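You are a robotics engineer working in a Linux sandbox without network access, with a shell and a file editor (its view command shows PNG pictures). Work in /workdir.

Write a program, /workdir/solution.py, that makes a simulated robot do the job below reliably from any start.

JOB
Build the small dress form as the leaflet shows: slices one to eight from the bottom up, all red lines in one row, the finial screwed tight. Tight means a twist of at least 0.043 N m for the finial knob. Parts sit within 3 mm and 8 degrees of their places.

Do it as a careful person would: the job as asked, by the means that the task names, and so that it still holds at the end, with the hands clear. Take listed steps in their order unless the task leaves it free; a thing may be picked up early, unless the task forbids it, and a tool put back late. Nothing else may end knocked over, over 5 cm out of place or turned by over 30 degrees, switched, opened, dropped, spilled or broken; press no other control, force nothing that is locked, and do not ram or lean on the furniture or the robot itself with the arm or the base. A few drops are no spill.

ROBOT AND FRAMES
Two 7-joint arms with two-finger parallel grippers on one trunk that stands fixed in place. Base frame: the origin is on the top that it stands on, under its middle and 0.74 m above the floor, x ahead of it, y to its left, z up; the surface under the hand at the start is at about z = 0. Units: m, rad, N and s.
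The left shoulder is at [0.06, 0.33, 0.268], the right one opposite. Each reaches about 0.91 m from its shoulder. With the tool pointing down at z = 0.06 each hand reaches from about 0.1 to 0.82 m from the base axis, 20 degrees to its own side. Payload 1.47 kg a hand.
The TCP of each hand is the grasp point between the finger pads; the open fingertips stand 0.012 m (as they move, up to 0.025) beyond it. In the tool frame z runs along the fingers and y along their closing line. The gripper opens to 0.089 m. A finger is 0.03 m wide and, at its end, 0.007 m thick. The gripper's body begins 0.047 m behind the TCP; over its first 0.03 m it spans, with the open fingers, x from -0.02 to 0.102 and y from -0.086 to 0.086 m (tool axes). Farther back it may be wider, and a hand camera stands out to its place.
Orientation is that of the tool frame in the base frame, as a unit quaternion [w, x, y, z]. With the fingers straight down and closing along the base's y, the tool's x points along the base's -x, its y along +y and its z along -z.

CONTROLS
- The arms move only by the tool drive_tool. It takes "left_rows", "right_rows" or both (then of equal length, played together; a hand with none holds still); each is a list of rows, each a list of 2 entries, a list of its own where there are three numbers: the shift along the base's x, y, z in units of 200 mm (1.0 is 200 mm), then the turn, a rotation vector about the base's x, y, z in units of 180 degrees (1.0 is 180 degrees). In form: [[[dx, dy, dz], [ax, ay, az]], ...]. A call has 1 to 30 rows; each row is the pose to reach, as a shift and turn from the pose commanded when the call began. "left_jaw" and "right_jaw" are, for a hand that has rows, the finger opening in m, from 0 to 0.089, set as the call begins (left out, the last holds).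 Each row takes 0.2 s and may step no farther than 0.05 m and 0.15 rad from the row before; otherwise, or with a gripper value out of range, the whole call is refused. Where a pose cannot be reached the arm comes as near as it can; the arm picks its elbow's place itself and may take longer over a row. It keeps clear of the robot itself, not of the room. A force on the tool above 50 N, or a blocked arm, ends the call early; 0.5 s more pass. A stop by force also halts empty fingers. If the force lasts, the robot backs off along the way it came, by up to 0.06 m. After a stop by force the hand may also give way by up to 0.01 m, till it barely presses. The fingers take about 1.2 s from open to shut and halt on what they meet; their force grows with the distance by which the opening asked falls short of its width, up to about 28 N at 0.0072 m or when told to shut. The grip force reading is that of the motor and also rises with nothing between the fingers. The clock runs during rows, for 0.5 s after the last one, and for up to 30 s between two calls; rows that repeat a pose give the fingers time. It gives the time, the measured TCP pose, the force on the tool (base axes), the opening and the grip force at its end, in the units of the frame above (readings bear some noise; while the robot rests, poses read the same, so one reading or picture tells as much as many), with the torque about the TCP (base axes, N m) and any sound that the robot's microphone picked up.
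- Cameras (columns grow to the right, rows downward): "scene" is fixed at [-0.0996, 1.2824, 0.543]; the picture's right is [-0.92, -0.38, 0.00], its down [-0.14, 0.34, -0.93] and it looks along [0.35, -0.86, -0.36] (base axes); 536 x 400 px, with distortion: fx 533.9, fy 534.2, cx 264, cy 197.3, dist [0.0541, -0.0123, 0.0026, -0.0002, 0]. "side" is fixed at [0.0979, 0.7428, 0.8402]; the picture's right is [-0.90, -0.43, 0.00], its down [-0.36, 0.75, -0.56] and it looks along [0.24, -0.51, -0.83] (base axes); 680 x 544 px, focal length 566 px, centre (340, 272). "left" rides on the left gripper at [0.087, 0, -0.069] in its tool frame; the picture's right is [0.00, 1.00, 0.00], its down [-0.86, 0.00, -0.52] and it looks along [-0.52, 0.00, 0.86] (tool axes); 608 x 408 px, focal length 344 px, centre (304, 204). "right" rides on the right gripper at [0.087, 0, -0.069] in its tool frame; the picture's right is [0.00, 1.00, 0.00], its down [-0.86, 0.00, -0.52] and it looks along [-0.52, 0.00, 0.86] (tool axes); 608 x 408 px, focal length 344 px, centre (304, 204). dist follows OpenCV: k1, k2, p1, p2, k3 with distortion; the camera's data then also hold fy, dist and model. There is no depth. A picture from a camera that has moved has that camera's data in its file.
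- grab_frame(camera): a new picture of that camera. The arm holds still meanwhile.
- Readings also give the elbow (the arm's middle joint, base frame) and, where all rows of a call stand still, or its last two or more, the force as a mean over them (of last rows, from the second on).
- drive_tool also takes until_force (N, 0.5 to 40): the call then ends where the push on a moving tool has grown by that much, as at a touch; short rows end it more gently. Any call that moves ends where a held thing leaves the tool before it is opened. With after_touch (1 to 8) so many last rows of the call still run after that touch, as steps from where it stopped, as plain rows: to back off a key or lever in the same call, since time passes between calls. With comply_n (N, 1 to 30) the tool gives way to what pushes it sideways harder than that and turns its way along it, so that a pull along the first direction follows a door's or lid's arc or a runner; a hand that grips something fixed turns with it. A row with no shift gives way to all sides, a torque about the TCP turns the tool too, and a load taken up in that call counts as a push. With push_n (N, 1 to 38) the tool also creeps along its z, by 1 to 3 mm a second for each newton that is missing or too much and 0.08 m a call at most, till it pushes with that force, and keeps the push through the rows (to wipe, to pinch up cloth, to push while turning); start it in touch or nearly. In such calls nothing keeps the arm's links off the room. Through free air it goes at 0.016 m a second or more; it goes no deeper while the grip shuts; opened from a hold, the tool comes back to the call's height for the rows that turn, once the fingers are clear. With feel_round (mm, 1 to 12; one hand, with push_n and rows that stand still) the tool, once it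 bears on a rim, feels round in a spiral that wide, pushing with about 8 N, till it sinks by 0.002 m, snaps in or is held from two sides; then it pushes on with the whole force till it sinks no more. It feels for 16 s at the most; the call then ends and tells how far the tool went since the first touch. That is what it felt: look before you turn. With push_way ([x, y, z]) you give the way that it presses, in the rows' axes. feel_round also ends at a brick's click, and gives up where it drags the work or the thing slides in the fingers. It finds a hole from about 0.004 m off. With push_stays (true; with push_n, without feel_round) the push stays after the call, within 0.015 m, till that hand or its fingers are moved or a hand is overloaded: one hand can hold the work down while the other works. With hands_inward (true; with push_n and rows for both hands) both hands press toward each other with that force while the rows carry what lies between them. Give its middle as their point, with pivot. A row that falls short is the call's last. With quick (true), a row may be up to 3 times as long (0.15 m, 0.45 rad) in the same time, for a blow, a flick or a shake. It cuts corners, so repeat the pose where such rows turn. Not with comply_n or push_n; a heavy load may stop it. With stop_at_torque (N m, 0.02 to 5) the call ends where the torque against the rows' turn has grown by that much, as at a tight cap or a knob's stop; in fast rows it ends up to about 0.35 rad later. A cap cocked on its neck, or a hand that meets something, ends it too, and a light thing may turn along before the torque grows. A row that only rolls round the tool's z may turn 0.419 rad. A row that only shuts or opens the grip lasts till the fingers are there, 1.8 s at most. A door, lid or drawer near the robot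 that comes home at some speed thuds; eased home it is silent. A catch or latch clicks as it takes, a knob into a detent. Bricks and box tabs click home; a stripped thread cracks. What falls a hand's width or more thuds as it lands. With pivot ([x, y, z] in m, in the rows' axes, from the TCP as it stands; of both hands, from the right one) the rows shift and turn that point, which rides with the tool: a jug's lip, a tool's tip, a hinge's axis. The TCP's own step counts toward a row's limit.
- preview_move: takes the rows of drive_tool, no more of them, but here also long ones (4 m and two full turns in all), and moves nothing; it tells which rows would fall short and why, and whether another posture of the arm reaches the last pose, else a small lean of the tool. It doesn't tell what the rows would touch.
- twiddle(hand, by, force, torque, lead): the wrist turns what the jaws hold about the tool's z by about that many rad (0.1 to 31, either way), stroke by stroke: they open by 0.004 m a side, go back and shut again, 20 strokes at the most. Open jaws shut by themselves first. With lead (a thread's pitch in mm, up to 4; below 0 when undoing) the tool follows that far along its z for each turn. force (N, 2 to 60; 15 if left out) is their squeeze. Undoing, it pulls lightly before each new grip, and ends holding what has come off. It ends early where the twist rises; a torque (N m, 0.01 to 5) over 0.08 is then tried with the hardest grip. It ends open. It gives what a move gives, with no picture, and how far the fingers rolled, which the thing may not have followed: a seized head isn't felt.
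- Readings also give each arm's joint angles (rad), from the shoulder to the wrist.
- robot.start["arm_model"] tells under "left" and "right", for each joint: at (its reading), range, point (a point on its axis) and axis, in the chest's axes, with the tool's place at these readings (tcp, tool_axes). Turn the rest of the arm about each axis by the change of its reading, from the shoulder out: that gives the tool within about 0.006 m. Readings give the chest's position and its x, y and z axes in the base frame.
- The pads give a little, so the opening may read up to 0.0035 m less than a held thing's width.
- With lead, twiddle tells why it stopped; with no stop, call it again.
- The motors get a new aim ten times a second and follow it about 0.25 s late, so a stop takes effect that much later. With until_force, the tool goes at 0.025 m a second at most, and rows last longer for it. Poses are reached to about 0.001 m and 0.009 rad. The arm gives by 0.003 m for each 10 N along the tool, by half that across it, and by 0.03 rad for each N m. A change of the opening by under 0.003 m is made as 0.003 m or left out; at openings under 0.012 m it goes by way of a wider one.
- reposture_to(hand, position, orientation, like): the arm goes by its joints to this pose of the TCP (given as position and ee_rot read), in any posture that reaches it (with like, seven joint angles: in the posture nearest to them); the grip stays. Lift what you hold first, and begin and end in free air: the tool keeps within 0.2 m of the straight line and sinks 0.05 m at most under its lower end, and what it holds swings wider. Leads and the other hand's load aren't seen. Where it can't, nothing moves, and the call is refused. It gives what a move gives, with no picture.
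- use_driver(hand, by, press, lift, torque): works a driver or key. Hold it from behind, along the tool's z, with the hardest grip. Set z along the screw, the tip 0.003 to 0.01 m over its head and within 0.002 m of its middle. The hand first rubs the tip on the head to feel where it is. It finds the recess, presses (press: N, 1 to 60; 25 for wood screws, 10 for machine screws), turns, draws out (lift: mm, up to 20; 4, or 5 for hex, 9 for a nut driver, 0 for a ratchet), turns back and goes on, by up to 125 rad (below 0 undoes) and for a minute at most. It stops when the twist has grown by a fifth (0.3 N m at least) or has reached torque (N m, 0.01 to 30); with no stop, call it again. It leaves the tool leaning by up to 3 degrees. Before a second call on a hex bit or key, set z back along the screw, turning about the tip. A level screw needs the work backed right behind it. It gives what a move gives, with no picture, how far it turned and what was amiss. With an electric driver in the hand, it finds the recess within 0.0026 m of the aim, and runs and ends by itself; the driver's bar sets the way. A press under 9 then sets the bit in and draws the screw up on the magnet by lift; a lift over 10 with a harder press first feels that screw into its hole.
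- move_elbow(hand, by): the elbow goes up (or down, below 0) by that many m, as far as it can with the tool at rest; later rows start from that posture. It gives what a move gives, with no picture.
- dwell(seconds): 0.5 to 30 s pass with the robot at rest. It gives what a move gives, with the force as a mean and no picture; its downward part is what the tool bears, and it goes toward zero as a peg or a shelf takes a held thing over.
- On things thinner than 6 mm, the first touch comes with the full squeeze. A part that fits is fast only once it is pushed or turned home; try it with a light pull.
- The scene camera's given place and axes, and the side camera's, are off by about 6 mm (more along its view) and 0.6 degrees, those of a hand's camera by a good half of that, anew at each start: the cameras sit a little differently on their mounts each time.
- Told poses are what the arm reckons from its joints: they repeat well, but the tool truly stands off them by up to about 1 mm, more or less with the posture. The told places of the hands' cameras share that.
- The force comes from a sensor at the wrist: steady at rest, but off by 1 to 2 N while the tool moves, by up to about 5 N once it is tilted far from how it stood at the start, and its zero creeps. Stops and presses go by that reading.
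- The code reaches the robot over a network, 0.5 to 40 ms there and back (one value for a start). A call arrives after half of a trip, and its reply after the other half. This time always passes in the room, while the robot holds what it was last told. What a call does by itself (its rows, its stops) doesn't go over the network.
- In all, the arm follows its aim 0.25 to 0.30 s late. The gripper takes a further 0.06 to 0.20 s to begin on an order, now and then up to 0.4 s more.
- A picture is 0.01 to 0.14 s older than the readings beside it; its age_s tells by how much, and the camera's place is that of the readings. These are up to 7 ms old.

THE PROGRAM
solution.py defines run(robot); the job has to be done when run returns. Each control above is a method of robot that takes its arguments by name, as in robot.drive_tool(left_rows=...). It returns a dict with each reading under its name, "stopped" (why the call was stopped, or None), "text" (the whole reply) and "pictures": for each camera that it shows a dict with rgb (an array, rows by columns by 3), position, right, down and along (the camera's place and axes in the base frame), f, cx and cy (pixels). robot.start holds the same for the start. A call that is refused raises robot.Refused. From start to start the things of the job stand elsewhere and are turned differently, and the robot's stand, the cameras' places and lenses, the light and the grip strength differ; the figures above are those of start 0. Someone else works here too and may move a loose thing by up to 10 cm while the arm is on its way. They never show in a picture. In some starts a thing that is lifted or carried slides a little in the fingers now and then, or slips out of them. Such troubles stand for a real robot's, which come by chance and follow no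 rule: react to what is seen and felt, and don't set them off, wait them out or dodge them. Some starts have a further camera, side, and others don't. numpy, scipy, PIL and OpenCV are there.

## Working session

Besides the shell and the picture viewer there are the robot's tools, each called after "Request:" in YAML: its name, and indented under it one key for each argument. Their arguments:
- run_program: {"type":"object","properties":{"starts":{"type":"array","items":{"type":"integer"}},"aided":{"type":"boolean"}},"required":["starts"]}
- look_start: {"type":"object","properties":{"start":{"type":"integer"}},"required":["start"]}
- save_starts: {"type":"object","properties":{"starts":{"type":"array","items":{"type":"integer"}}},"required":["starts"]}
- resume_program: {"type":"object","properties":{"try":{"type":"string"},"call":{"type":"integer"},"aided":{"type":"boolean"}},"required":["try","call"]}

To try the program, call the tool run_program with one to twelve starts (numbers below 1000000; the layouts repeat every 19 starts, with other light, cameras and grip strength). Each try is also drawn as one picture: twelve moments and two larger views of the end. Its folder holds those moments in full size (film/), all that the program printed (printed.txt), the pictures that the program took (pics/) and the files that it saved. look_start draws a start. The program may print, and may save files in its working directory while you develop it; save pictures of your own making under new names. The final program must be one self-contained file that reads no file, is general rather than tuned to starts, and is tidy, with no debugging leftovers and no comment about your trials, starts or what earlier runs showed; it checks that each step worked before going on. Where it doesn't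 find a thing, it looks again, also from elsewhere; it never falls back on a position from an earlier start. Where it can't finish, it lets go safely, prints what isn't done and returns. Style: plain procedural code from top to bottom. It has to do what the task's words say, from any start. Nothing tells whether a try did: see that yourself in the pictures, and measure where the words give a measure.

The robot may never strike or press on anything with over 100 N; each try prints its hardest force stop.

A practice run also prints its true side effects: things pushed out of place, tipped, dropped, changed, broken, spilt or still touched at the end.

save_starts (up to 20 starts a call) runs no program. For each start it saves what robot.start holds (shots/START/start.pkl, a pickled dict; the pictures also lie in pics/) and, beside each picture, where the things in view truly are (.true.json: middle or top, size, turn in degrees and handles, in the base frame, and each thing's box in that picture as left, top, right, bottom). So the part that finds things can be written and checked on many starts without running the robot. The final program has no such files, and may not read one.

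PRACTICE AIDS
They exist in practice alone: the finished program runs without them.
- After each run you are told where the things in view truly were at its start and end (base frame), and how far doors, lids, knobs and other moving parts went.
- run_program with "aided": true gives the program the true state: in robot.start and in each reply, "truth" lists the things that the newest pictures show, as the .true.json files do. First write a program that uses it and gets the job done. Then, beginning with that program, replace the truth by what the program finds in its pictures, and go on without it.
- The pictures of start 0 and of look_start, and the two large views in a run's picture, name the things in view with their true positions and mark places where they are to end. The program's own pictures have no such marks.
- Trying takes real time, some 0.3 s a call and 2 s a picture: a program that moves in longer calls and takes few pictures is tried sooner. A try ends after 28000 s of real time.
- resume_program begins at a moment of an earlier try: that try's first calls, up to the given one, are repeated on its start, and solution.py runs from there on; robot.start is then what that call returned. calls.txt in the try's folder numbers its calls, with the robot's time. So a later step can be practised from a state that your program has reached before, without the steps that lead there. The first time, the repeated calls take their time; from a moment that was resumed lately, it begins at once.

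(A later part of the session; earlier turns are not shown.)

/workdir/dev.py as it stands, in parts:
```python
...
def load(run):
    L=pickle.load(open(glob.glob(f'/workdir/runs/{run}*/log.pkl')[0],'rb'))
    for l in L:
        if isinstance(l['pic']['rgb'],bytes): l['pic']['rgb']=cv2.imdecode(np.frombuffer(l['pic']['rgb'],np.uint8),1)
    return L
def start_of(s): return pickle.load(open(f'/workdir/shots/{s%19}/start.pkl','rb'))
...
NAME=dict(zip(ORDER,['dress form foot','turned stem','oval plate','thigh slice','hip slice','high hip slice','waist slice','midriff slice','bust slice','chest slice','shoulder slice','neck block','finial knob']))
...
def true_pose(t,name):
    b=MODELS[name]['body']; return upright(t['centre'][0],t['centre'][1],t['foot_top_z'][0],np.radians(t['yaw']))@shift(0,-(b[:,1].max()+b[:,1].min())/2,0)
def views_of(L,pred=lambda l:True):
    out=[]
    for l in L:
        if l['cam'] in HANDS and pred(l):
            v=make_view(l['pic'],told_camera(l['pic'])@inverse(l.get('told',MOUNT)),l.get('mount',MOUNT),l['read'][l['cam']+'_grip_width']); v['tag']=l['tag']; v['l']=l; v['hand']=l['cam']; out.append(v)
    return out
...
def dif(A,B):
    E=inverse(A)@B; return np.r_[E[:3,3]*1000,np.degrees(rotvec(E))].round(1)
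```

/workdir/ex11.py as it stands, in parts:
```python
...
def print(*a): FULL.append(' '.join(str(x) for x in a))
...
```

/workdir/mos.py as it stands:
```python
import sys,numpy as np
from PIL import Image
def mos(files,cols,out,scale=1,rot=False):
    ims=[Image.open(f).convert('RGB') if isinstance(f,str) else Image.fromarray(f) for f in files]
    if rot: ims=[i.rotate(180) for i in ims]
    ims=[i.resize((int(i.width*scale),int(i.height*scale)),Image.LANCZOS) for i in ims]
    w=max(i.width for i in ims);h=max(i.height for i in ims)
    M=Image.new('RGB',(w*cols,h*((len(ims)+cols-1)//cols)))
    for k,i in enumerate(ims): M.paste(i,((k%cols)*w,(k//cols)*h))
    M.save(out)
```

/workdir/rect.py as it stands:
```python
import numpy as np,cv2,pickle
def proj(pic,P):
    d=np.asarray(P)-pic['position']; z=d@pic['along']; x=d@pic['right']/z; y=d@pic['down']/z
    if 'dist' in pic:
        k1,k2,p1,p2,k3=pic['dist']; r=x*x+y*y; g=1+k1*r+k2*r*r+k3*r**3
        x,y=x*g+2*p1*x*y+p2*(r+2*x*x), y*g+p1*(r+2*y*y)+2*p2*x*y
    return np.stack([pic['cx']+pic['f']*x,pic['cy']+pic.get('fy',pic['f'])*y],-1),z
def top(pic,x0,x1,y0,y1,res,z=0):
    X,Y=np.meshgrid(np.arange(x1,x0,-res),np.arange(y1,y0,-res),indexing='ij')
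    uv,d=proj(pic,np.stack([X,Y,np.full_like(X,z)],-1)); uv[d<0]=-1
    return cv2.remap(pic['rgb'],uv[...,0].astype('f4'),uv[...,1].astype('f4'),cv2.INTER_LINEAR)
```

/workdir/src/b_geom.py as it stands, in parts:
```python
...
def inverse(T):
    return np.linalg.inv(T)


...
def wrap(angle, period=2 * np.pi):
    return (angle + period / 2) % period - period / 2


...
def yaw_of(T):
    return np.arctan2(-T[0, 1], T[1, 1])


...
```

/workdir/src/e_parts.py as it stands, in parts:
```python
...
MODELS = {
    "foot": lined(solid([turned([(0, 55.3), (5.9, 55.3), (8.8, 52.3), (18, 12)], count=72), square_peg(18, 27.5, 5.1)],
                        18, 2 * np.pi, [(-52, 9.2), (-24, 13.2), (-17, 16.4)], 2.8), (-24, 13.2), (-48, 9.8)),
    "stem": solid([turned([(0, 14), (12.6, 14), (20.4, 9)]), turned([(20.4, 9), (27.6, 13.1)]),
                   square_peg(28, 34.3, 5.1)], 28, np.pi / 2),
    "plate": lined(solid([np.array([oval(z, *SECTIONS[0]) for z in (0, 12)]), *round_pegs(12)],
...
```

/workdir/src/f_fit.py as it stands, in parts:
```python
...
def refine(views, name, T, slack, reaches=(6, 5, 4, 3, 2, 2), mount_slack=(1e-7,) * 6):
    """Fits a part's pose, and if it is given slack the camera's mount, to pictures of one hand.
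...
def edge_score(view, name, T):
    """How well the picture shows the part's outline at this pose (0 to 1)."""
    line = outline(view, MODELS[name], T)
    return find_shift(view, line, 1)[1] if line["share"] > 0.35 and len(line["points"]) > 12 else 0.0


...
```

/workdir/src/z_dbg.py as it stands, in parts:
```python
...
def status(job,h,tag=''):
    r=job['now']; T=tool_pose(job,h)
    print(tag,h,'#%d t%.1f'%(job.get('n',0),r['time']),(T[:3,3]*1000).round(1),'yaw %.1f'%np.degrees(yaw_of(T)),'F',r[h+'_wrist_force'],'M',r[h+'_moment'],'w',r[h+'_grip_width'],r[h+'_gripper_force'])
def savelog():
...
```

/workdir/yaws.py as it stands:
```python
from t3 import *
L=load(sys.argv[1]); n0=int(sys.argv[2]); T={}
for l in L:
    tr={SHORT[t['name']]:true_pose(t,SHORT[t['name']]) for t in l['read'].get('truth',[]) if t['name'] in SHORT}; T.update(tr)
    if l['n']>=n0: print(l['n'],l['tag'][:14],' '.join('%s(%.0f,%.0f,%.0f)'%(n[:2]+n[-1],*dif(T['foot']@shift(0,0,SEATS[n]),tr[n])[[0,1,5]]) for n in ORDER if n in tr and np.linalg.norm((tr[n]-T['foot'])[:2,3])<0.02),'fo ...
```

```bash
cd /workdir && python3 yaws.py 017_start22 60 | head -50 | cut -c1-200; cat dev.py; cat t3.py | head -30
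```

```text
60 look_for  fot(0,0,0) foot [0.333, 0.176] 15
62 look_for  fot(0,0,0) foot [0.333, 0.176] 15
64 look_for  fot(0,0,0) foot [0.333, 0.176] 15
66 look_for  fot(0,0,0) foot [0.333, 0.176] 15
68 look_for  fot(0,0,0) foot [0.333, 0.176] 15
71 look_for  fot(0,0,0) foot [0.333, 0.176] 15
73 look_for  fot(0,0,0) foot [0.333, 0.176] 15
75 look_for  fot(0,0,0) foot [0.333, 0.176] 15
78 look_for  fot(0,0,0) foot [0.333, 0.176] 15
80 look_for  fot(0,0,0) foot [0.333, 0.176] 15
82 look_for  fot(0,0,0) foot [0.333, 0.176] 15
84 look_for  fot(0,0,0) foot [0.333, 0.176] 15
87 add_part stem fot(0,0,0) foot [0.333, 0.176] 15
90 pick right ste fot(0,0,0) foot [0.333, 0.176] 15
92 pick right ste fot(0,0,0) foot [0.333, 0.176] 15
101 add_part stem fot(0,0,0) foot [0.333, 0.176] 15
104 pick right ste fot(0,0,0) foot [0.333, 0.176] 15
106 pick right ste fot(0,0,0) foot [0.333, 0.176] 15
111 set_on right s fot(0,0,0) foot [0.333, 0.176] 15
117 add_part stem fot(0,0,0) stm(0,0,1) foot [0.333, 0.176] 15
120 add_part plate fot(0,0,0) stm(0,0,1) foot [0.333, 0.176] 15
123 pick left plat fot(0,0,0) stm(0,0,1) foot [0.333, 0.176] 15
125 pick left plat fot(0,0,0) stm(0,0,1) foot [0.333, 0.176] 15
134 add_part plate fot(0,0,0) stm(0,0,1) foot [0.333, 0.176] 15
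138 pick right pla fot(0,0,0) stm(0,0,1) foot [0.333, 0.176] 15
140 pick right pla fot(0,0,0) stm(0,0,1) foot [0.333, 0.176] 15
145 set_on right p fot(0,0,0) stm(0,0,1) foot [0.333, 0.176] 15
151 add_part plate fot(0,0,0) stm(0,1,0) ple(-0,1,0) foot [0.333, 0.176] 15
154 pick right sli fot(0,0,0) stm(0,1,0) ple(-0,1,0) foot [0.333, 0.176] 15
156 pick right sli fot(0,0,0) stm(0,1,0) ple(-0,1,0) foot [0.333, 0.176] 15
162 set_on right s fot(0,0,0) stm(0,1,0) ple(-0,1,0) foot [0.333, 0.176] 15
168 add_part slice fot(0,0,0) stm(0,1,0) ple(-0,1,0) sl1(-0,0,0) foot [0.333, 0.176] 15
172 pick left slic fot(0,0,0) stm(0,1,0) ple(-0,1,0) sl1(-0,0,0) foot [0.333, 0.176] 15
174 pick left slic fot(0,0,0) stm(0,1,0) ple(-0,1,0) sl1(-0,0,0) foot [0.333, 0.176] 15
180 set_on left sl fot(0,0,0) stm(0,1,0) ple(-0,1,0) sl1(-0,0,0) foot [0.333, 0.176] 15
186 add_part slice fot(0,0,0) stm(0,1,0) ple(-0,1,0) sl1(-0,1,0) sl2(-0,1,0) foot [0.333, 0.176] 15
190 pick right sli fot(0,0,0) stm(0,1,0) ple(-0,1,0) sl1(-0,1,0) sl2(-0,1,0) foot [0.333, 0.176] 15
192 pick right sli fot(0,0,0) stm(0,1,0) ple(-0,1,0) sl1(-0,1,0) sl2(-0,1,0) foot [0.333, 0.176] 15
197 set_on right s fot(0,0,0) stm(0,1,0) ple(-0,1,0) sl1(-0,1,0) sl2(-0,1,0) foot [0.333, 0.176] 15
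204 add_part slice fot(0,0,0) stm(0,1,-2) ple(-0,1,-3) sl1(-0,1,-3) sl2(-1,2,-4) sl3(-2,1,-6) foot [0.333, 0.176] 15
208 pick left slic fot(0,0,0) stm(0,1,-2) ple(-0,1,-3) sl1(-0,1,-3) sl2(-1,2,-4) sl3(-2,1,-6) foot [0.333, 0.176] 15
210 pick left slic fot(0,0,0) stm(0,1,-2) ple(-0,1,-3) sl1(-0,1,-3) sl2(-1,2,-4) sl3(-2,1,-6) foot [0.333, 0.176] 15
216 set_on left sl fot(0,0,0) stm(0,1,-2) ple(-0,1,-3) sl1(-0,1,-3) sl2(-1,2,-4) sl3(-2,1,-6) foot [0.333, 0.176] 15
223 add_part slice fot(0,0,0) stm(0,0,-2) ple(0,-0,-5) sl1(-0,1,-5) sl2(-0,1,-6) sl3(0,1,-8) sl4(0,2,-10) foot [0.333, 0.176] 15
226 look_for  fot(0,0,0) stm(0,0,-2) ple(0,-0,-5) sl1(-0,1,-5) sl2(-0,1,-6) sl3(0,1,-8) sl4(0,2,-10) foot [0.333, 0.176] 15
228 look_for  fot(0,0,0) stm(0,0,-2) ple(0,-0,-5) sl1(-0,1,-5) sl2(-0,1,-6) sl3(0,1,-8) sl4(0,2,-10) foot [0.333, 0.176] 15
230 look_for  fot(0,0,0) stm(0,0,-2) ple(0,-0,-5) sl1(-0,1,-5) sl2(-0,1,-6) sl3(0,1,-8) sl4(0,2,-10) foot [0.333, 0.176] 15
232 look_for  fot(0,0,0) stm(0,0,-2) ple(0,-0,-5) sl1(-0,1,-5) sl2(-0,1,-6) sl3(0,1,-8) sl4(0,2,-10) foot [0.333, 0.176] 15
235 look_for  fot(0,0,0) stm(0,0,-2) ple(0,-0,-5) sl1(-0,1,-5) sl2(-0,1,-6) sl3(0,1,-8) sl4(0,2,-10) foot [0.333, 0.176] 15
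237 look_for  fot(0,0,0) stm(0,0,-2) ple(0,-0,-5) sl1(-0,1,-5) sl2(-0,1,-6) sl3(0,1,-8) sl4(0,2,-10) foot [0.333, 0.176] 15
import pickle,glob,os,sys,time,json
from mos import mos
from rect import proj
for _f in sorted(glob.glob('/workdir/src/[a-y]_*.py')): exec(compile(open(_f).read(),_f,'exec'))
def load(run):
    L=pickle.load(open(glob.glob(f'/workdir/runs/{run}*/log.pkl')[0],'rb'))
    for l in L:
        if isinstance(l['pic']['rgb'],bytes): l['pic']['rgb']=cv2.imdecode(np.frombuffer(l['pic']['rgb'],np.uint8),1)
    return L
def start_of(s): return pickle.load(open(f'/workdir/shots/{s%19}/start.pkl','rb'))
TRUTH=pickle.load(open('/workdir/truth0.pkl','rb'))
def crop(l,c,half,size=300):
    uv,z=proj(l['pic'],np.array(c,float)); r=half*l['pic']['f']/z
    M=np.array([[2*r/size,0,uv[0]-r],[0,2*r/size,uv[1]-r]])
    return cv2.warpAffine(l['pic']['rgb'],M,(size,size),flags=cv2.INTER_CUBIC|cv2.WARP_INVERSE_MAP)[::-1,::-1]

MOUNT = shift(0.0868, 0, -0.0694) @ turn(0, -0.5425, 0) @ turn(0, 0, np.pi / 2)
NAME=dict(zip(ORDER,['dress form foot','turned stem','oval plate','thigh slice','hip slice','high hip slice','waist slice','midriff slice','bust slice','chest slice','shoulder slice','neck block','finial knob']))
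SHORT={v:k for k,v in NAME.items()}
def true_pose(t,name):
    b=MODELS[name]['body']; return upright(t['centre'][0],t['centre'][1],t['foot_top_z'][0],np.radians(t['yaw']))@shift(0,-(b[:,1].max()+b[:,1].min())/2,0)
def views_of(L,pred=lambda l:True):
    out=[]
    for l in L:
        if l['cam'] in HANDS and pred(l):
            v=make_view(l['pic'],told_camera(l['pic'])@inverse(l.get('told',MOUNT)),l.get('mount',MOUNT),l['read'][l['cam']+'_grip_width']); v['tag']=l['tag']; v['l']=l; v['hand']=l['cam']; out.append(v)
    return out
def draw(v,lines,size=400,half=None):
    if isinstance(lines,dict): lines=[lines]
    pl=np.vstack([l['places'] for l in lines])
    if len(pl)==0: return cv2.resize(v['rgb'].astype(np.uint8),(size,size))[::-1,::-1]
    c=(pl.min(0)+pl.max(0))/2; r=half or (np.ptp(pl,axis=0).max()*0.6+4); k=size/(2*r)
    im=cv2.warpAffine(v['rgb'],np.array([[1/k,0,c[0]-r],[0,1/k,c[1]-r]]),(size,size),flags=cv2.INTER_CUBIC|cv2.WARP_INVERSE_MAP).clip(0,255).astype(np.uint8)
    for j,line in enumerate(lines):
      for i,p in enumerate(line['places']):
        q=((p-c+r)*k*16).astype(int); cv2.circle(im,tuple(q),16,(0,255,255) if line['red'][i] else [(0,255,0),(255,0,255),(0,0,255)][j%3],-1,cv2.LINE_AA,4)
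    return im[::-1,::-1]
def dif(A,B):
    E=inverse(A)@B; return np.r_[E[:3,3]*1000,np.degrees(rotvec(E))].round(1)
from dev import *
np.set_printoptions(suppress=True,linewidth=170,precision=2)
def survey_views(run):
    L=load(run); last={l['cam']:l['mount'] for l in L}; V=views_of(L,lambda l:l['tag'] in('survey','find'))
    for v in V:
        if v['tag']=='survey': v['mount']=last[v['hand']]
        v['truth']={SHORT[t['name']]:true_pose(t,SHORT[t['name']]) for t in v['l']['read']['truth'] if t['name'] in SHORT}
    return V
def body_colour(v,name,T):
    b=MODELS[name]['body']; c=b.mean(0); p=project(v,c+0.6*(b-c),T); return np.median(pixels(v['rgb'],p),0)
if __name__=='__main__':
  for run in sys.argv[1:]:
    for v in survey_views(run):
        t0=time.time(); eye=camera_of(v)[:3,3]; out=[]
        for ch,size,names in ((0,0.005,None),(2,0.013,['stem','neck block','finial']),(2,0.03,['plate']),(2,0.05,['foot'])):
            n=0
            for px in dark_spots(v,ch,size):
                p=cast(v,px,0.021 if names is None else 0.012); r=p-eye
                if np.linalg.norm(r)>0.45 or r[2]>-0.6*np.linalg.norm(r): continue
                n+=1
                for name,T in slice_guesses(v,p) if names is None else [(m,outline_guess(v,m,p)) for m in names]:
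                    if edge_score(v,name,search(v,name,T,0.004))<0.2: continue
                    T=measure([v],name,T,0.004); e=edge_score(v,name,T); m=mark_score(v,name,T[None])[0] if 'mark' in MODELS[name] else 0
                    d=dif(v['truth'][name],T) if name in v['truth'] else np.full(6,99.); ok=np.hypot(*d[:2])<8 and (MODELS[name]['period']<2 or abs(d[5])<15)
                    if ok or e>0.3: out.append('%s%s e%.2f m%.2f %s'%('+' if ok else '   -',name,e,m,body_colour(v,name,T).round() if 'slice' not in name else ''))
        print(v['l']['n'],'%.1fs'%(time.time()-t0),'; '.join(out))Exception ignored on flushing sys.stdout:
BrokenPipeError: [Errno 32] Broken pipe
```

```bash
cd /workdir && cat > t12.py <<'EOF'
from dev import *
np.set_printoptions(suppress=True,linewidth=170,precision=2)
for run in sys.argv[1:]:
    L=load(run); V=views_of(L); prev=None
    print(run)
    for k,v in enumerate(V):
        if v['tag'].startswith('set_on'):
            name=v['tag'].split(' ',2)[2]
            tr=[true_pose(t,name) for t in v['l']['read'].get('truth',[]) if t['name']==NAME[name]]
            if not tr: print(v['l']['n'],name,'no truth'); continue
            tr=tr[0]
            T,_=refine([v],name,tr,[0.004,0.004,0.002,0.03,0.03,0.1 if MODELS[name]['period'] else 1e-5],(12,6,5,4,3,2,2))
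            h=inverse(v['tool'])@tr
            print(v['l']['n'],v['hand'],name,'fit-truth',dif(tr,T),'e%.2f'%edge_score(v,name,T),'in tool',(h[:3,3]*1000).round(1),'yaw %.1f'%np.degrees(wrap(yaw_of(tr)-yaw_of(v['tool']),np.pi/2)),'jaw',v['jaw'])
EOF
python3 t12.py 017_start22 017_start33 017_start26
```

```text
017_start22
111 right stem fit-truth [ 0.7  0.2  0.3  0.  -0.1 -0.7] e0.57 in tool [-0.2 -0.3 53.7] yaw -0.6 jaw 0.01
145 right plate fit-truth [ 0.6  0.4  0.7  0.  -0.1 -0.1] e0.72 in tool [-1.1  0.5 37.5] yaw -0.4 jaw 0.0315
162 right slice 1 fit-truth [ 0.7  0.7 -0.1 -0.1 -0.3  0.2] e0.65 in tool [-0.4  0.4 44. ] yaw -0.1 jaw 0.0315
180 left slice 2 fit-truth [-0.3  0.2 -0.1  0.3  0.2  0.1] e0.71 in tool [-0.2  1.1 43.8] yaw -0.4 jaw 0.0315
197 right slice 3 fit-truth [ 0.2  0.7 -0.4  0.5  0.2 -0. ] e0.68 in tool [-1.1  0.8 42.6] yaw -0.6 jaw 0.0315
216 left slice 4 fit-truth [ 0.1  0.2  0.4  0.5  0.2 -0. ] e0.68 in tool [-0.5  0.7 43.6] yaw -0.3 jaw 0.0315
017_start33
93 right stem fit-truth [-0.3 -0.4 -0.2  0.2 -0.1 -0.8] e0.60 in tool [ 0.3  0.3 53.9] yaw 0.8 jaw 0.0099
111 right plate fit-truth [-0.5 -0.2  0.6 -0.3  0.  -0.5] e0.63 in tool [-0.9 -1.  37.2] yaw 0.9 jaw 0.0315
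127 right slice 1 fit-truth [-0.6 -1.2  0.3  0.3  0.2 -0.8] e0.65 in tool [ 0.9  1.2 43.5] yaw 5.6 jaw 0.0315
144 left slice 2 fit-truth [ 0.5  0.3 -0.5  0.3  0.2 -0.3] e0.71 in tool [-0.4 -0.2 43.3] yaw -0.0 jaw 0.0315
169 right slice 3 fit-truth [-0.1  0.4  0.2  0.3 -0.1  0.1] e0.71 in tool [ 0.8  0.9 43.8] yaw -0.2 jaw 0.0315
187 left slice 4 fit-truth [-0.3  0.3  0.3 -0.4 -0.  -0.2] e0.62 in tool [11.3 -5.8 44.1] yaw 28.7 jaw 0.0087
204 right slice 5 fit-truth [-0.6  0.1  0.1  0.4  0.4 -1.1] e0.66 in tool [-1.1  1.4 43.6] yaw 0.1 jaw 0.0315
241 left slice 6 fit-truth [-0.2  0.5 -0.1 -0.1  0.1 -0.3] e0.64 in tool [ 0.4 -1.  43.9] yaw 0.6 jaw 0.0315
260 right slice 7 fit-truth [ 0.1  0.4  0.5  0.7  0.1 -0.7] e0.70 in tool [-0.1  0.7 44.9] yaw 0.5 jaw 0.0315
294 left slice 8 fit-truth [-1.1  1.1 -0.6  0.5  0.2  0.3] e0.67 in tool [-0.  -1.3 43.4] yaw -0.3 jaw 0.008
312 left neck block fit-truth [ 0.5 -0.   0.3 -0.8  0.  -0. ] e0.53 in tool [ 1.   0.3 30.6] yaw 24.5 jaw 0.0258
330 left finial fit-truth [-0.6 -0.2 -0.  -0.1 -0.3  0. ] e0.76 in tool [ 6.9 -0.5 30.1] yaw 39.3 jaw 0.022
017_start26
92 left stem fit-truth [ 0.1 -0.5 -0.1  0.8  0.1  0.1] e0.56 in tool [ 1.2  0.1 54.4] yaw -0.2 jaw 0.01
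109 right plate fit-truth [ 0.1  0.7  0.8 -0.3  0.2  0.5] e0.60 in tool [ 1.1 -0.7 37.6] yaw -0.4 jaw 0.0316
127 right slice 1 fit-truth [ 0.2  0.4  0.2 -0.5  0.1  0.2] e0.63 in tool [ 0.5 -0.6 43.2] yaw -0.3 jaw 0.0316
144 left slice 2 fit-truth [ 0.3  0.5  0.5  0.5 -0.5  0.3] e0.65 in tool [-0.5  0.5 43.7] yaw -0.1 jaw 0.0316
178 right slice 3 fit-truth [ 0.1  0.4  0.9 -0.7 -0.1 -0.3] e0.63 in tool [-0.2 -0.7 44.3] yaw -0.2 jaw 0.0316
196 left slice 4 fit-truth [ 0.6  0.8  1.   0.8 -0.1  0.5] e0.60 in tool [-0.8  0.  43.8] yaw -0.5 jaw 0.0316
214 right slice 5 fit-truth [-0.  -0.2  0.5 -0.5  0.3  0.2] e0.56 in tool [ 0.4 -1.  43.5] yaw -0.4 jaw 0.0316
248 left slice 6 fit-truth [ 0.  -0.3  0.6  0.8 -0.3  0.2] e0.65 in tool [ 0.2  0.8 43.5] yaw -0.4 jaw 0.0316
266 right slice 7 fit-truth [ 0.9  1.1  1.  -0.5  0.3 -0. ] e0.66 in tool [ 2.   0.1 44.3] yaw -0.3 jaw 0.0316
284 right slice 8 fit-truth [-0.6  0.   1.1  0.5  0.1  0.1] e0.55 in tool [-1.2 -0.2 44.7] yaw -0.5 jaw 0.008
302 left neck block fit-truth [ 0.7 -0.3  0.1  0.6 -0.   0. ] e0.51 in tool [-0.1 -0.  30.4] yaw 29.7 jaw 0.0256
321 left finial fit-truth [ 0.1  0.1 -0.2  0.1  0.  -0. ] e0.72 in tool [ 6.7  0.1 30.2] yaw 18.2 jaw 0.0216
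```

```bash
cd /workdir && grep -h "lower\|went since" runs/017_start{24,25,26,33}/full.txt runs/015*/full.txt | cut -c1-130 | grep -B0 -A1 "0.00[3-9]\|0.01" | head -70
```

```text
#84 t110 lower right -> -0.0001
#101 t134 lower left -> 0.0004
--
#136 t185 lower left -> -0.0001
#154 t213 lower right -> -0.0001
#172 t238 lower left -> -0.0001
#190 t265 lower right -> -0.0004
--
#243 t344 lower left -> 0.0057
#260 t367 lower left -> -0.0005
#284 t397 lower left -> 0.0052
#287 t401 lower left -> 0.0064
#290 t405 lower left -> 0.0070
#293 t409 lower left -> 0.0072
#296 t413 lower left -> 0.0071
#299 t417 lower left -> 0.0072
#302 t421 lower left -> 0.0071
#305 t425 lower left -> 0.0068
#308 t430 lower left -> 0.0059
#314 t438 lower left -> 0.0073
#317 t442 lower left -> 0.0073
#320 t446 lower left -> 0.0071
#323 t450 lower left -> 0.0070
#326 t454 lower left -> 0.0069
#329 t458 lower left -> 0.0053
#332 t462 lower left -> 0.0057
#335 t467 lower left -> 0.0064
#338 t471 lower left -> 0.0069
#344 t480 lower left -> 0.0083
#347 t483 lower left -> 0.0082
#350 t487 lower left -> 0.0077
#353 t491 lower left -> 0.0080
#356 t495 lower left -> 0.0077
#359 t499 lower left -> 0.0062
#362 t504 lower left -> 0.0001
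#380 t531 lower right -> 0.0048
#89 t120 lower right -> -0.0003
#106 t149 lower left -> -0.0001
#144 t191 lower left -> -0.0001
#161 t218 lower right -> -0.0008
--
#213 t294 lower left -> -0.0001
#230 t317 lower right -> -0.0005
#247 t340 lower left -> 0.0061
#264 t361 lower left -> -0.0003
--
#318 t437 lower left -> 0.0071
#321 t441 lower left -> 0.0074
#324 t445 lower left -> 0.0073
#327 t449 lower left -> 0.0064
#330 t454 lower left -> -0.0008
#348 t478 lower right -> 0.0046
#95 t131 lower left -> 0.0000
--
#147 t208 lower left -> -0.0001
#164 t233 lower right -> -0.0001
#181 t257 lower right -> 0.0004
--
#217 t310 lower right -> 0.0001
#234 t336 lower left -> 0.0058
#251 t360 lower left -> 0.0000
--
#324 t468 lower left -> 0.0052
#80 t107 lower right -> -0.0001
#96 t129 lower right -> 0.0001
#114 t158 lower right -> 0.0005
--
#207 t288 lower right -> 0.0063
   ! 208 t292 drive_tool the right tool went since the first touch: [0.0002, -0.0003, -0.0069]|stopped in row 3 (right hand): it s
#227 t319 lower left -> 0.0054
```

```bash
cd /workdir && python3 yaws.py 017_start33 110 | grep "add_part\|screw\|torso\|steady" | cut -c1-220; python3 yaws.py 017_start26 290 | grep "add_part\|screw\|torso\|steady" | cut -c1-220; tail -25 runs/017_start33/full.txt | cut -c1-200; ls runs/017_start33
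```

```text
117 add_part plate fot(0,0,-0) stm(0,0,-0) ple(0,-0,-0) foot [0.254, 0.015] 24
133 add_part slice fot(0,0,-0) stm(0,0,-0) ple(-0,0,-0) sl1(-0,0,-0) foot [0.254, 0.015] 24
150 add_part slice fot(0,0,-0) stm(0,0,-0) ple(0,-0,-0) sl1(-0,0,-0) sl2(-0,0,-0) foot [0.254, 0.015] 24
175 add_part slice fot(0,0,-0) stm(0,0,-0) ple(0,-0,-0) sl1(-0,0,-0) sl2(-0,0,-0) sl3(-0,1,-0) foot [0.254, 0.015] 24
193 add_part slice fot(0,0,-0) stm(0,0,-0) ple(0,-0,-0) sl1(-0,0,-0) sl2(-0,0,-0) sl3(-0,-0,-1) sl4(-0,-0,-0) foot [0.254, 0.015] 24
211 add_part slice fot(0,0,-0) stm(0,0,-1) ple(1,1,-1) sl1(0,1,-1) sl2(-0,0,-2) sl3(-1,-0,-3) sl4(0,0,-4) sl5(-0,-0,-5) foot [0.254, 0.015] 24
214 add_part slice fot(0,0,-0) stm(0,0,-1) ple(1,1,-1) sl1(0,1,-1) sl2(-0,0,-2) sl3(-1,-0,-3) sl4(0,0,-4) sl5(-0,-0,-5) foot [0.254, 0.015] 24
230 add_part slice fot(0,0,-0) stm(0,0,-1) ple(1,1,-1) sl1(0,1,-1) sl2(-0,0,-2) sl3(-1,-0,-3) sl4(0,0,-4) sl5(-0,-0,-5) foot [0.254, 0.015] 24
248 add_part slice fot(0,0,-0) stm(0,0,1) ple(0,-0,-1) sl1(-0,-0,-1) sl2(-0,-0,-1) sl3(-1,-1,-1) sl4(-1,-1,-2) sl5(-1,-2,-2) sl6(-2,-2,-2) foot [0.254, 0.015] 24
266 add_part slice fot(0,0,-0) stm(0,0,1) ple(0,-0,-1) sl1(-0,-0,-1) sl2(-0,-0,-1) sl3(-0,-1,-1) sl4(-1,-1,-2) sl5(-1,-2,-2) sl6(-2,-2,-2) sl7(-1,-2,-0) foot [0.254, 0.015] 24
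269 add_part slice fot(0,0,-0) stm(0,0,1) ple(0,-0,-1) sl1(-0,-0,-1) sl2(-0,-0,-1) sl3(-0,-1,-1) sl4(-1,-1,-2) sl5(-1,-2,-2) sl6(-2,-2,-2) sl7(-1,-2,-0) foot [0.254, 0.015] 24
283 add_part slice fot(0,0,-0) stm(0,0,1) ple(0,-0,-1) sl1(-0,-0,-1) sl2(-0,-0,-1) sl3(-0,-1,-1) sl4(-1,-1,-2) sl5(-1,-2,-2) sl6(-2,-2,-2) sl7(-1,-2,-0) foot [0.254, 0.015] 24
300 add_part slice fot(0,0,-0) stm(0,0,-0) ple(0,-0,-1) sl1(-0,-0,-1) sl2(-0,-0,-1) sl3(-0,-1,-2) sl4(-1,-1,-3) sl5(-1,-2,-3) sl6(-1,-2,-3) sl7(-0,-2,-1) sl8(-1,-2,-1) foot [0.254, 0.015] 24
318 add_part neck  fot(0,0,-0) stm(0,0,-0) ple(0,-0,-2) sl1(0,-1,-2) sl2(0,-1,-2) sl3(-0,-1,-3) sl4(-1,-1,-3) sl5(-1,-2,-3) sl6(-1,-2,-3) sl7(-0,-2,-2) sl8(-1,-2,-2) nek(-1,-2,84) foot [0.254, 0.015] 24
336 add_part finia fot(0,0,-0) stm(0,0,-0) ple(0,-0,-2) sl1(0,-1,-2) sl2(0,-1,-2) sl3(-0,-1,-3) sl4(-1,-1,-3) sl5(-1,-2,-3) sl6(-1,-2,-3) sl7(-0,-2,-2) sl8(-1,-1,-2) nek(-1,-0,89) fil(-1,-0,-81) foot [0.254, 0.015] 24
340 measure_torso  fot(0,0,-0) stm(0,0,-0) ple(0,-0,-2) sl1(0,-1,-2) sl2(0,-1,-2) sl3(-0,-1,-3) sl4(-1,-1,-3) sl5(-1,-2,-3) sl6(-1,-2,-3) sl7(-0,-2,-2) sl8(-1,-1,-2) nek(-1,-0,89) fil(-1,-0,-81) foot [0.254, 0.015] 24
345 screw_down lef fot(0,0,-0) stm(0,0,-0) ple(0,-0,-2) sl1(0,-1,-2) sl2(-1,-0,-2) sl3(-0,-1,-2) sl4(-1,-1,-3) sl5(-1,-2,-3) sl6(-1,-1,-3) sl7(-1,-2,-2) sl8(-1,0,-2) nek(-2,1,89) fil(-2,1,-81) foot [0.254, 0.015] 24
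354 screw_down lef fot(0,0,-0) stm(0,0,-1) ple(0,-0,-2) sl1(-1,-0,-2) sl2(-1,-0,-2) sl3(-1,-1,-3) sl4(-1,-1,-4) sl5(-0,-1,-4) sl6(-1,-1,-4) sl7(-1,-2,-5) sl8(-1,-1,-7) nek(-0,-1,84) fil(-0,-1,-86) foot [0.254, 0.015] 24
358 measure_torso  fot(0,0,-0) stm(0,0,-1) ple(0,-0,-2) sl1(-1,-0,-2) sl2(-1,-0,-2) sl3(-1,-1,-3) sl4(-1,-1,-4) sl5(-1,-2,-4) sl6(-1,-1,-4) sl7(-1,-2,-5) sl8(-1,-1,-7) nek(-0,-1,84) fil(-0,-1,-86) foot [0.254, 0.015] 24
290 add_part slice fot(0,0,0) stm(-1,1,-1) ple(0,0,0) sl1(-1,0,0) sl2(0,1,0) sl3(0,0,0) sl4(0,0,0) sl5(-0,0,0) sl6(-0,1,0) sl7(0,1,0) sl8(0,1,0) foot [0.271, 0.001] 138
308 add_part neck  fot(0,0,0) stm(-1,1,-1) ple(0,0,0) sl1(-1,1,0) sl2(0,1,0) sl3(-1,1,0) sl4(0,0,0) sl5(-0,0,0) sl6(-0,1,0) sl7(0,1,0) sl8(0,1,0) nek(-1,1,0) foot [0.271, 0.001] 138
327 add_part finia fot(0,0,0) stm(-1,1,-1) ple(0,0,0) sl1(-1,1,0) sl2(0,1,0) sl3(-1,1,0) sl4(0,0,0) sl5(-0,0,0) sl6(-0,1,0) sl7(0,1,0) sl8(0,1,0) nek(1,1,0) fil(1,1,139) foot [0.271, 0.001] 138
331 measure_torso  fot(0,0,0) stm(-1,1,-1) ple(0,0,0) sl1(-1,1,0) sl2(0,1,0) sl3(-1,1,0) sl4(0,0,0) sl5(-0,0,0) sl6(-0,1,0) sl7(0,1,0) sl8(0,1,0) nek(1,1,0) fil(1,1,139) foot [0.271, 0.001] 138
336 screw_down rig fot(0,0,0) stm(-1,1,-1) ple(0,0,0) sl1(-1,1,0) sl2(-0,2,0) sl3(-1,1,0) sl4(0,0,0) sl5(-0,0,0) sl6(-0,1,0) sl7(-0,1,0) sl8(1,1,0) nek(1,2,0) fil(1,2,139) foot [0.271, 0.001] 138
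345 screw_down rig fot(0,0,0) stm(-1,1,-1) ple(0,0,0) sl1(-1,1,0) sl2(-0,2,0) sl3(-1,1,0) sl4(0,0,0) sl5(-0,2,0) sl6(-1,1,0) sl7(-0,1,-2) sl8(0,1,-4) nek(0,1,-3) fil(0,1,135) foot [0.271, 0.001] 138
349 measure_torso  fot(0,0,0) stm(-1,1,-1) ple(0,0,0) sl1(-1,1,0) sl2(-0,2,0) sl3(-1,1,0) sl4(0,0,0) sl5(-0,2,0) sl6(-1,1,0) sl7(-0,1,-2) sl8(-1,1,-4) nek(0,1,-3) fil(0,1,135) foot [0.271, 0.001] 138
#336 t487 add_part finial -> True
finial is on
#337 t490 travel left -> True
#337 t490 park left -> True
#337 t490 park right -> True
#337 t490 plan_steadying left -> (0.0028,[-0.006 -0.006 0.166 y11 t90],0.0547,.)
#337 t490 plan_steadying right -> (0.0167,[-0.000 -0.006 0.151 y90 t79],0.0730,.)
#339 t494 travel right -> True
#340 t494 measure_torso right -> [0.253 0.014 0.000 y23 t0]
#342 t500 steady right -> True
#344 t504 travel left -> True
   measure finial [-2.6  0.7  1.  -0.   0.  -0. ] edge 0.65 truth [-0.1 -1.3 -2.  -0.  -0.  80.4]
   ! 347 t574 twiddle fingers rolled: 20.944|strokes: 7
   ! 348 t636 twiddle fingers rolled: 15.533|strokes: 6
   ! 349 t660 twiddle fingers rolled: 1.571|strokes: 3|stopped: the twist at the wrist rose to the torque asked for
   measure finial [-1.2 -0.4  0.7  0.  -0.  -0. ] edge 0.63 truth [-0.6 -1.2  0.7  0.   0.  85.4]
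#354 t665 screw_down left -> True
#355 t668 travel left -> True
#355 t668 park left -> True
#358 t671 measure_torso right -> [0.253 0.014 0.000 y21 t0]
#358 t671 tighten  -> True
#358 t671 park left -> True
#359 t674 travel right -> True
#359 t674 park right -> True
The dress form is built and its finial is tight.
calls.txt
film
film.png
full.txt
log.pkl
pics
printed.txt
solution.py
st_finial.pkl
st_neckblock.pkl
st_plate.pkl
st_slice1.pkl
st_slice2.pkl
st_slice3.pkl
st_slice4.pkl
st_slice5.pkl
st_slice6.pkl
st_slice7.pkl
st_slice8.pkl
st_stem.pkl
```

```bash
cd /workdir && grep -n "" runs/017_start25/full.txt | sed -n '/finial is on/,$p' | cut -c1-220 | awk '{k=$3 $4 $6; if(k!=p) print; p=k}' | head -90
```

```text
358:finial is on
359:#351 t481 park left -> True
360:#352 t483 travel right -> True
361:#352 t483 park right -> True
362:#352 t483 plan_steadying left -> (0.0214,[0.006 -0.005 0.166 y180 t90],0.0547,.)
363:#352 t483 plan_steadying right -> (0.0165,[-0.000 -0.006 0.151 y90 t79],0.0730,.)
364:#354 t486 travel left -> True
365:#355 t486 measure_torso left -> [0.226 0.157 -0.000 y46 t0]
366:#357 t493 steady left -> True
367:#359 t496 travel right -> True
368:   measure finial [-0.1  1.   3.1  0.   0.  -0. ] edge 0.64 truth [ -0.2  -0.5   0.1  -0.    0.  120.9]
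369:   ! 362 t564 twiddle fingers rolled: 6.632|strokes: 8
370:   ! 363 t627 twiddle fingers rolled: 6.283|strokes: 8
371:   ! 364 t687 twiddle fingers rolled: 7.156|strokes: 7
372:   ! 365 t750 twiddle fingers rolled: 6.283|strokes: 8
373:   ! 366 t817 twiddle fingers rolled: 6.283|strokes: 8
374:   measure finial [-0.7 -0.5  2.5  0.   0.   0. ] edge 0.67 truth [  0.1  -0.9   1.5   0.    0.  114.9]
375:#369 t819 screw_down right -> False
376:#370 t822 travel right -> True
377:#370 t822 park right -> True
379:#374 t830 travel left -> True
380:#375 t830 find_form  -> True
381:   ! 376 t832 reposture_to the left wrist leant on something, up to 59 N|stops so far: 1|stopped (left hand): the arm was blocked; the commanded pose is now the measured one
382:#376 t832 travel left -> False
383:   ! 377 t833 reposture_to the left wrist leant on something, up to 41 N|hardest press of base, trunk or arm so far: 35 N|stops so far: 2|stopped (left hand): the arm was blocked; the commanded pose is now the measur
384:#377 t833 travel left -> False
385:   ! 378 t834 reposture_to the left wrist leant on something, up to 52 N|hardest press of base, trunk or arm so far: 50 N|stops so far: 3|stopped (left hand): the arm was blocked (hand on something outside); the comm
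386:#378 t834 travel left -> False
387:#378 t834 park left -> False
388:#378 t834 park right -> True
389:#378 t834 plan_steadying left -> (0.0212,[0.006 -0.005 0.166 y180 t90],0.0547,.)
390:#378 t834 plan_steadying right -> (0.0167,[-0.000 -0.006 0.151 y90 t79],0.0730,.)
391:   ! 379 t835 drive_tool the left wrist leant on something, up to 7 N|hardest press of base, trunk or arm so far: 50 N|stops so far: 3
392:   ! 380 t836 reposture_to the left wrist leant on something, up to 49 N|hardest press of base, trunk or arm so far: 50 N|stops so far: 4|stopped (left hand): the arm was blocked (hand on something outside); the comm
393:#380 t836 travel left -> False
394:#380 t836 steady left -> False
395:#380 t836 park right -> True
396:   ! 381 t837 reposture_to the left wrist leant on something, up to 6 N|hardest press of base, trunk or arm so far: 50 N|stops so far: 4
397:#381 t837 travel left -> True
398:   ! 383 t838 reposture_to hardest press of base, trunk or arm so far: 50 N|stops so far: 4
399:#383 t838 travel left -> True
400:   ! 385 t840 reposture_to the left wrist leant on something, up to 51 N|hardest press of base, trunk or arm so far: 50 N|stops so far: 5|stopped (left hand): the arm was blocked (hand on something outside); the comm
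401:#385 t840 travel left -> False
402:   ! 386 t841 reposture_to the left wrist leant on something, up to 28 N|hardest press of base, trunk or arm so far: 50 N|stops so far: 6|stopped (left hand): the arm was blocked; the commanded pose is now the measur
403:#386 t841 travel left -> False
404:   ! 387 t842 reposture_to the left wrist leant on something, up to 54 N|hardest press of base, trunk or arm so far: 52 N|stops so far: 7|stopped (left hand): the arm was blocked (hand on something outside); the comm
405:#387 t842 travel left -> False
406:#387 t842 park left -> False
407:   ! 388 t844 reposture_to hardest press of base, trunk or arm so far: 52 N|stops so far: 7
408:   ! 389 t846 reposture_to hardest press of base, trunk or arm so far: 52 N|stops so far: 7
409:#389 t846 travel right -> True
410:   ! 391 t848 reposture_to hardest press of base, trunk or arm so far: 52 N|stops so far: 7
411:#391 t848 travel right -> True
412:   ! 393 t850 reposture_to the left wrist leant on something, up to 51 N|hardest press of base, trunk or arm so far: 52 N|stops so far: 8|stopped (left hand): the arm was blocked (hand on something outside); the comm
413:#393 t850 travel left -> False
414:   ! 394 t851 reposture_to the left wrist leant on something, up to 43 N|hardest press of base, trunk or arm so far: 52 N|stops so far: 9|stopped (left hand): the arm was blocked (hand on something outside); the comm
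415:#394 t851 travel left -> False
416:   ! 395 t852 reposture_to the left wrist leant on something, up to 50 N|hardest press of base, trunk or arm so far: 52 N|stops so far: 10|stopped (left hand): the arm was blocked (hand on something outside); the com
417:#395 t852 travel left -> False
418:#395 t852 park left -> False
419:   ! 396 t853 reposture_to the left wrist leant on something, up to 5 N|hardest press of base, trunk or arm so far: 52 N|stops so far: 10
420:#396 t853 travel right -> True
421:   ! 398 t855 reposture_to the left wrist leant on something, up to 4 N|hardest press of base, trunk or arm so far: 52 N|stops so far: 10
422:#398 t855 travel right -> True
423:   ! 400 t856 reposture_to hardest press of base, trunk or arm so far: 52 N|stops so far: 10
424:#400 t856 travel right -> True
425:   ! 402 t859 reposture_to hardest press of base, trunk or arm so far: 52 N|stops so far: 10
426:#402 t859 travel right -> True
427:   ! 404 t860 reposture_to hardest press of base, trunk or arm so far: 52 N|stops so far: 10
428:   ! 405 t862 reposture_to hardest press of base, trunk or arm so far: 52 N|stops so far: 10
429:#405 t862 travel right -> True
430:   ! 407 t863 reposture_to hardest press of base, trunk or arm so far: 52 N|stops so far: 10
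431:   ! 408 t865 reposture_to hardest press of base, trunk or arm so far: 52 N|stops so far: 10
432:#408 t865 travel right -> True
433:   ! 410 t868 reposture_to the left wrist leant on something, up to 4 N|hardest press of base, trunk or arm so far: 52 N|stops so far: 10
434:#410 t868 travel right -> True
435:#410 t868 park right -> True
436:   ! 411 t870 reposture_to the left wrist leant on something, up to 8 N|hardest press of base, trunk or arm so far: 52 N|stops so far: 10
437:#411 t870 travel left -> True
438:   ! 413 t872 reposture_to hardest press of base, trunk or arm so far: 52 N|stops so far: 10
439:#413 t872 travel left -> True
440:   ! 415 t873 reposture_to hardest press of base, trunk or arm so far: 52 N|stops so far: 10
441:#415 t873 travel left -> True
442:   ! 417 t874 reposture_to hardest press of base, trunk or arm so far: 52 N|stops so far: 10
443:#417 t874 travel left -> True
444:   ! 419 t876 reposture_to hardest press of base, trunk or arm so far: 52 N|stops so far: 10
445:#419 t876 travel left -> True
446:   ! 421 t878 reposture_to the left wrist leant on something, up to 46 N|hardest press of base, trunk or arm so far: 52 N|stops so far: 11|stopped (left hand): the arm was blocked (hand on something outside); the com
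447:#421 t878 travel left -> False
448:   ! 422 t879 reposture_to the left wrist leant on something, up to 18 N|hardest press of base, trunk or arm so far: 52 N|stops so far: 12|stopped (left hand): the arm was blocked; the commanded pose is now the measu
```

```bash
cd /workdir && sed -n '358,382p' runs/017_start25/calls.txt | cut -c1-330; ls runs/017_start25/film; python3 - <<'EOF'
from dev import *
L=load('017_start25')
for l in L:
    if 355<=l['n']<=384: print(l['n'],l['tag'],l['cam'],l['read']['left_position'],l['read']['left_joint angles'],l['read']['right_position'],l['read']['right_joint angles'])
print([ (t['name'],t['centre'],t.get('size')) for t in start_of(25).get('truth',[])][:3])
EOF
```

```text
358 493.5 s drive_tool
359 496.3 s reposture_to
360 496.3 s grab_frame
361 499.1 s drive_tool
362 563.6 s twiddle
363 627.2 s twiddle
364 686.7 s twiddle
365 750.4 s twiddle
366 816.9 s twiddle
367 817.6 s drive_tool
368 819.0 s drive_tool
369 819.0 s grab_frame
370 822.1 s reposture_to
371 823.5 s drive_tool
372 825.2 s drive_tool
373 827.5 s reposture_to
374 829.5 s reposture_to
375 829.6 s grab_frame
376 831.5 s reposture_to
377 832.6 s reposture_to
378 833.7 s reposture_to
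379 834.7 s drive_tool
380 835.6 s reposture_to
381 836.8 s reposture_to
382 836.8 s grab_frame
00_0s.png
01_37s.png
02_74s.png
03_98s.png
04_144s.png
05_202s.png
06_286s.png
07_393s.png
08_627s.png
09_817s.png
10_956s.png
11_1071s.png
355 measure_torso left left [0.2924, 0.2194, 0.1664] [-0.557, 0.461, 0.351, 2.253, 0.597, 1.864, 0.382] [0.3601, -0.2678, 0.2998] [0.201, -0.599, 0.005, 2.372, 0.0, 1.363, 0.204]
360 screw_down right right [0.2351, 0.1582, 0.1656] [-0.49, 0.326, 0.421, 2.492, 0.735, 1.745, 0.326] [0.2267, 0.1571, 0.3099] [1.182, 0.127, 0.065, 1.653, -0.009, 1.368, -1.669]
369 screw_down right right [0.2352, 0.1582, 0.1659] [-0.49, 0.326, 0.419, 2.492, 0.735, 1.747, 0.326] [0.2267, 0.1581, 0.3133] [0.592, 0.183, 0.731, 1.621, -0.134, 1.403, -1.854]
375 find_form  left [0.267, 0.1037, 0.4672] [0.998, -0.436, 0.044, 1.782, -0.262, 1.852, 1.733] [0.3607, -0.2673, 0.3003] [0.195, -0.592, 0.009, 2.365, 0.003, 1.368, 0.202]
382 find_form  left [0.2894, 0.1382, 0.4668] [0.817, -0.672, 0.028, 1.998, -0.183, 1.611, 0.759] [0.3607, -0.2672, 0.3002] [0.195, -0.592, 0.009, 2.365, 0.003, 1.368, 0.202]
384 find_form  left [0.2631, 0.1354, 0.4459] [0.634, -0.524, -0.002, 1.888, 0.143, 1.838, 1.162] [0.3608, -0.2674, 0.3003] [0.195, -0.592, 0.009, 2.365, 0.002, 1.368, 0.202]
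[]
```

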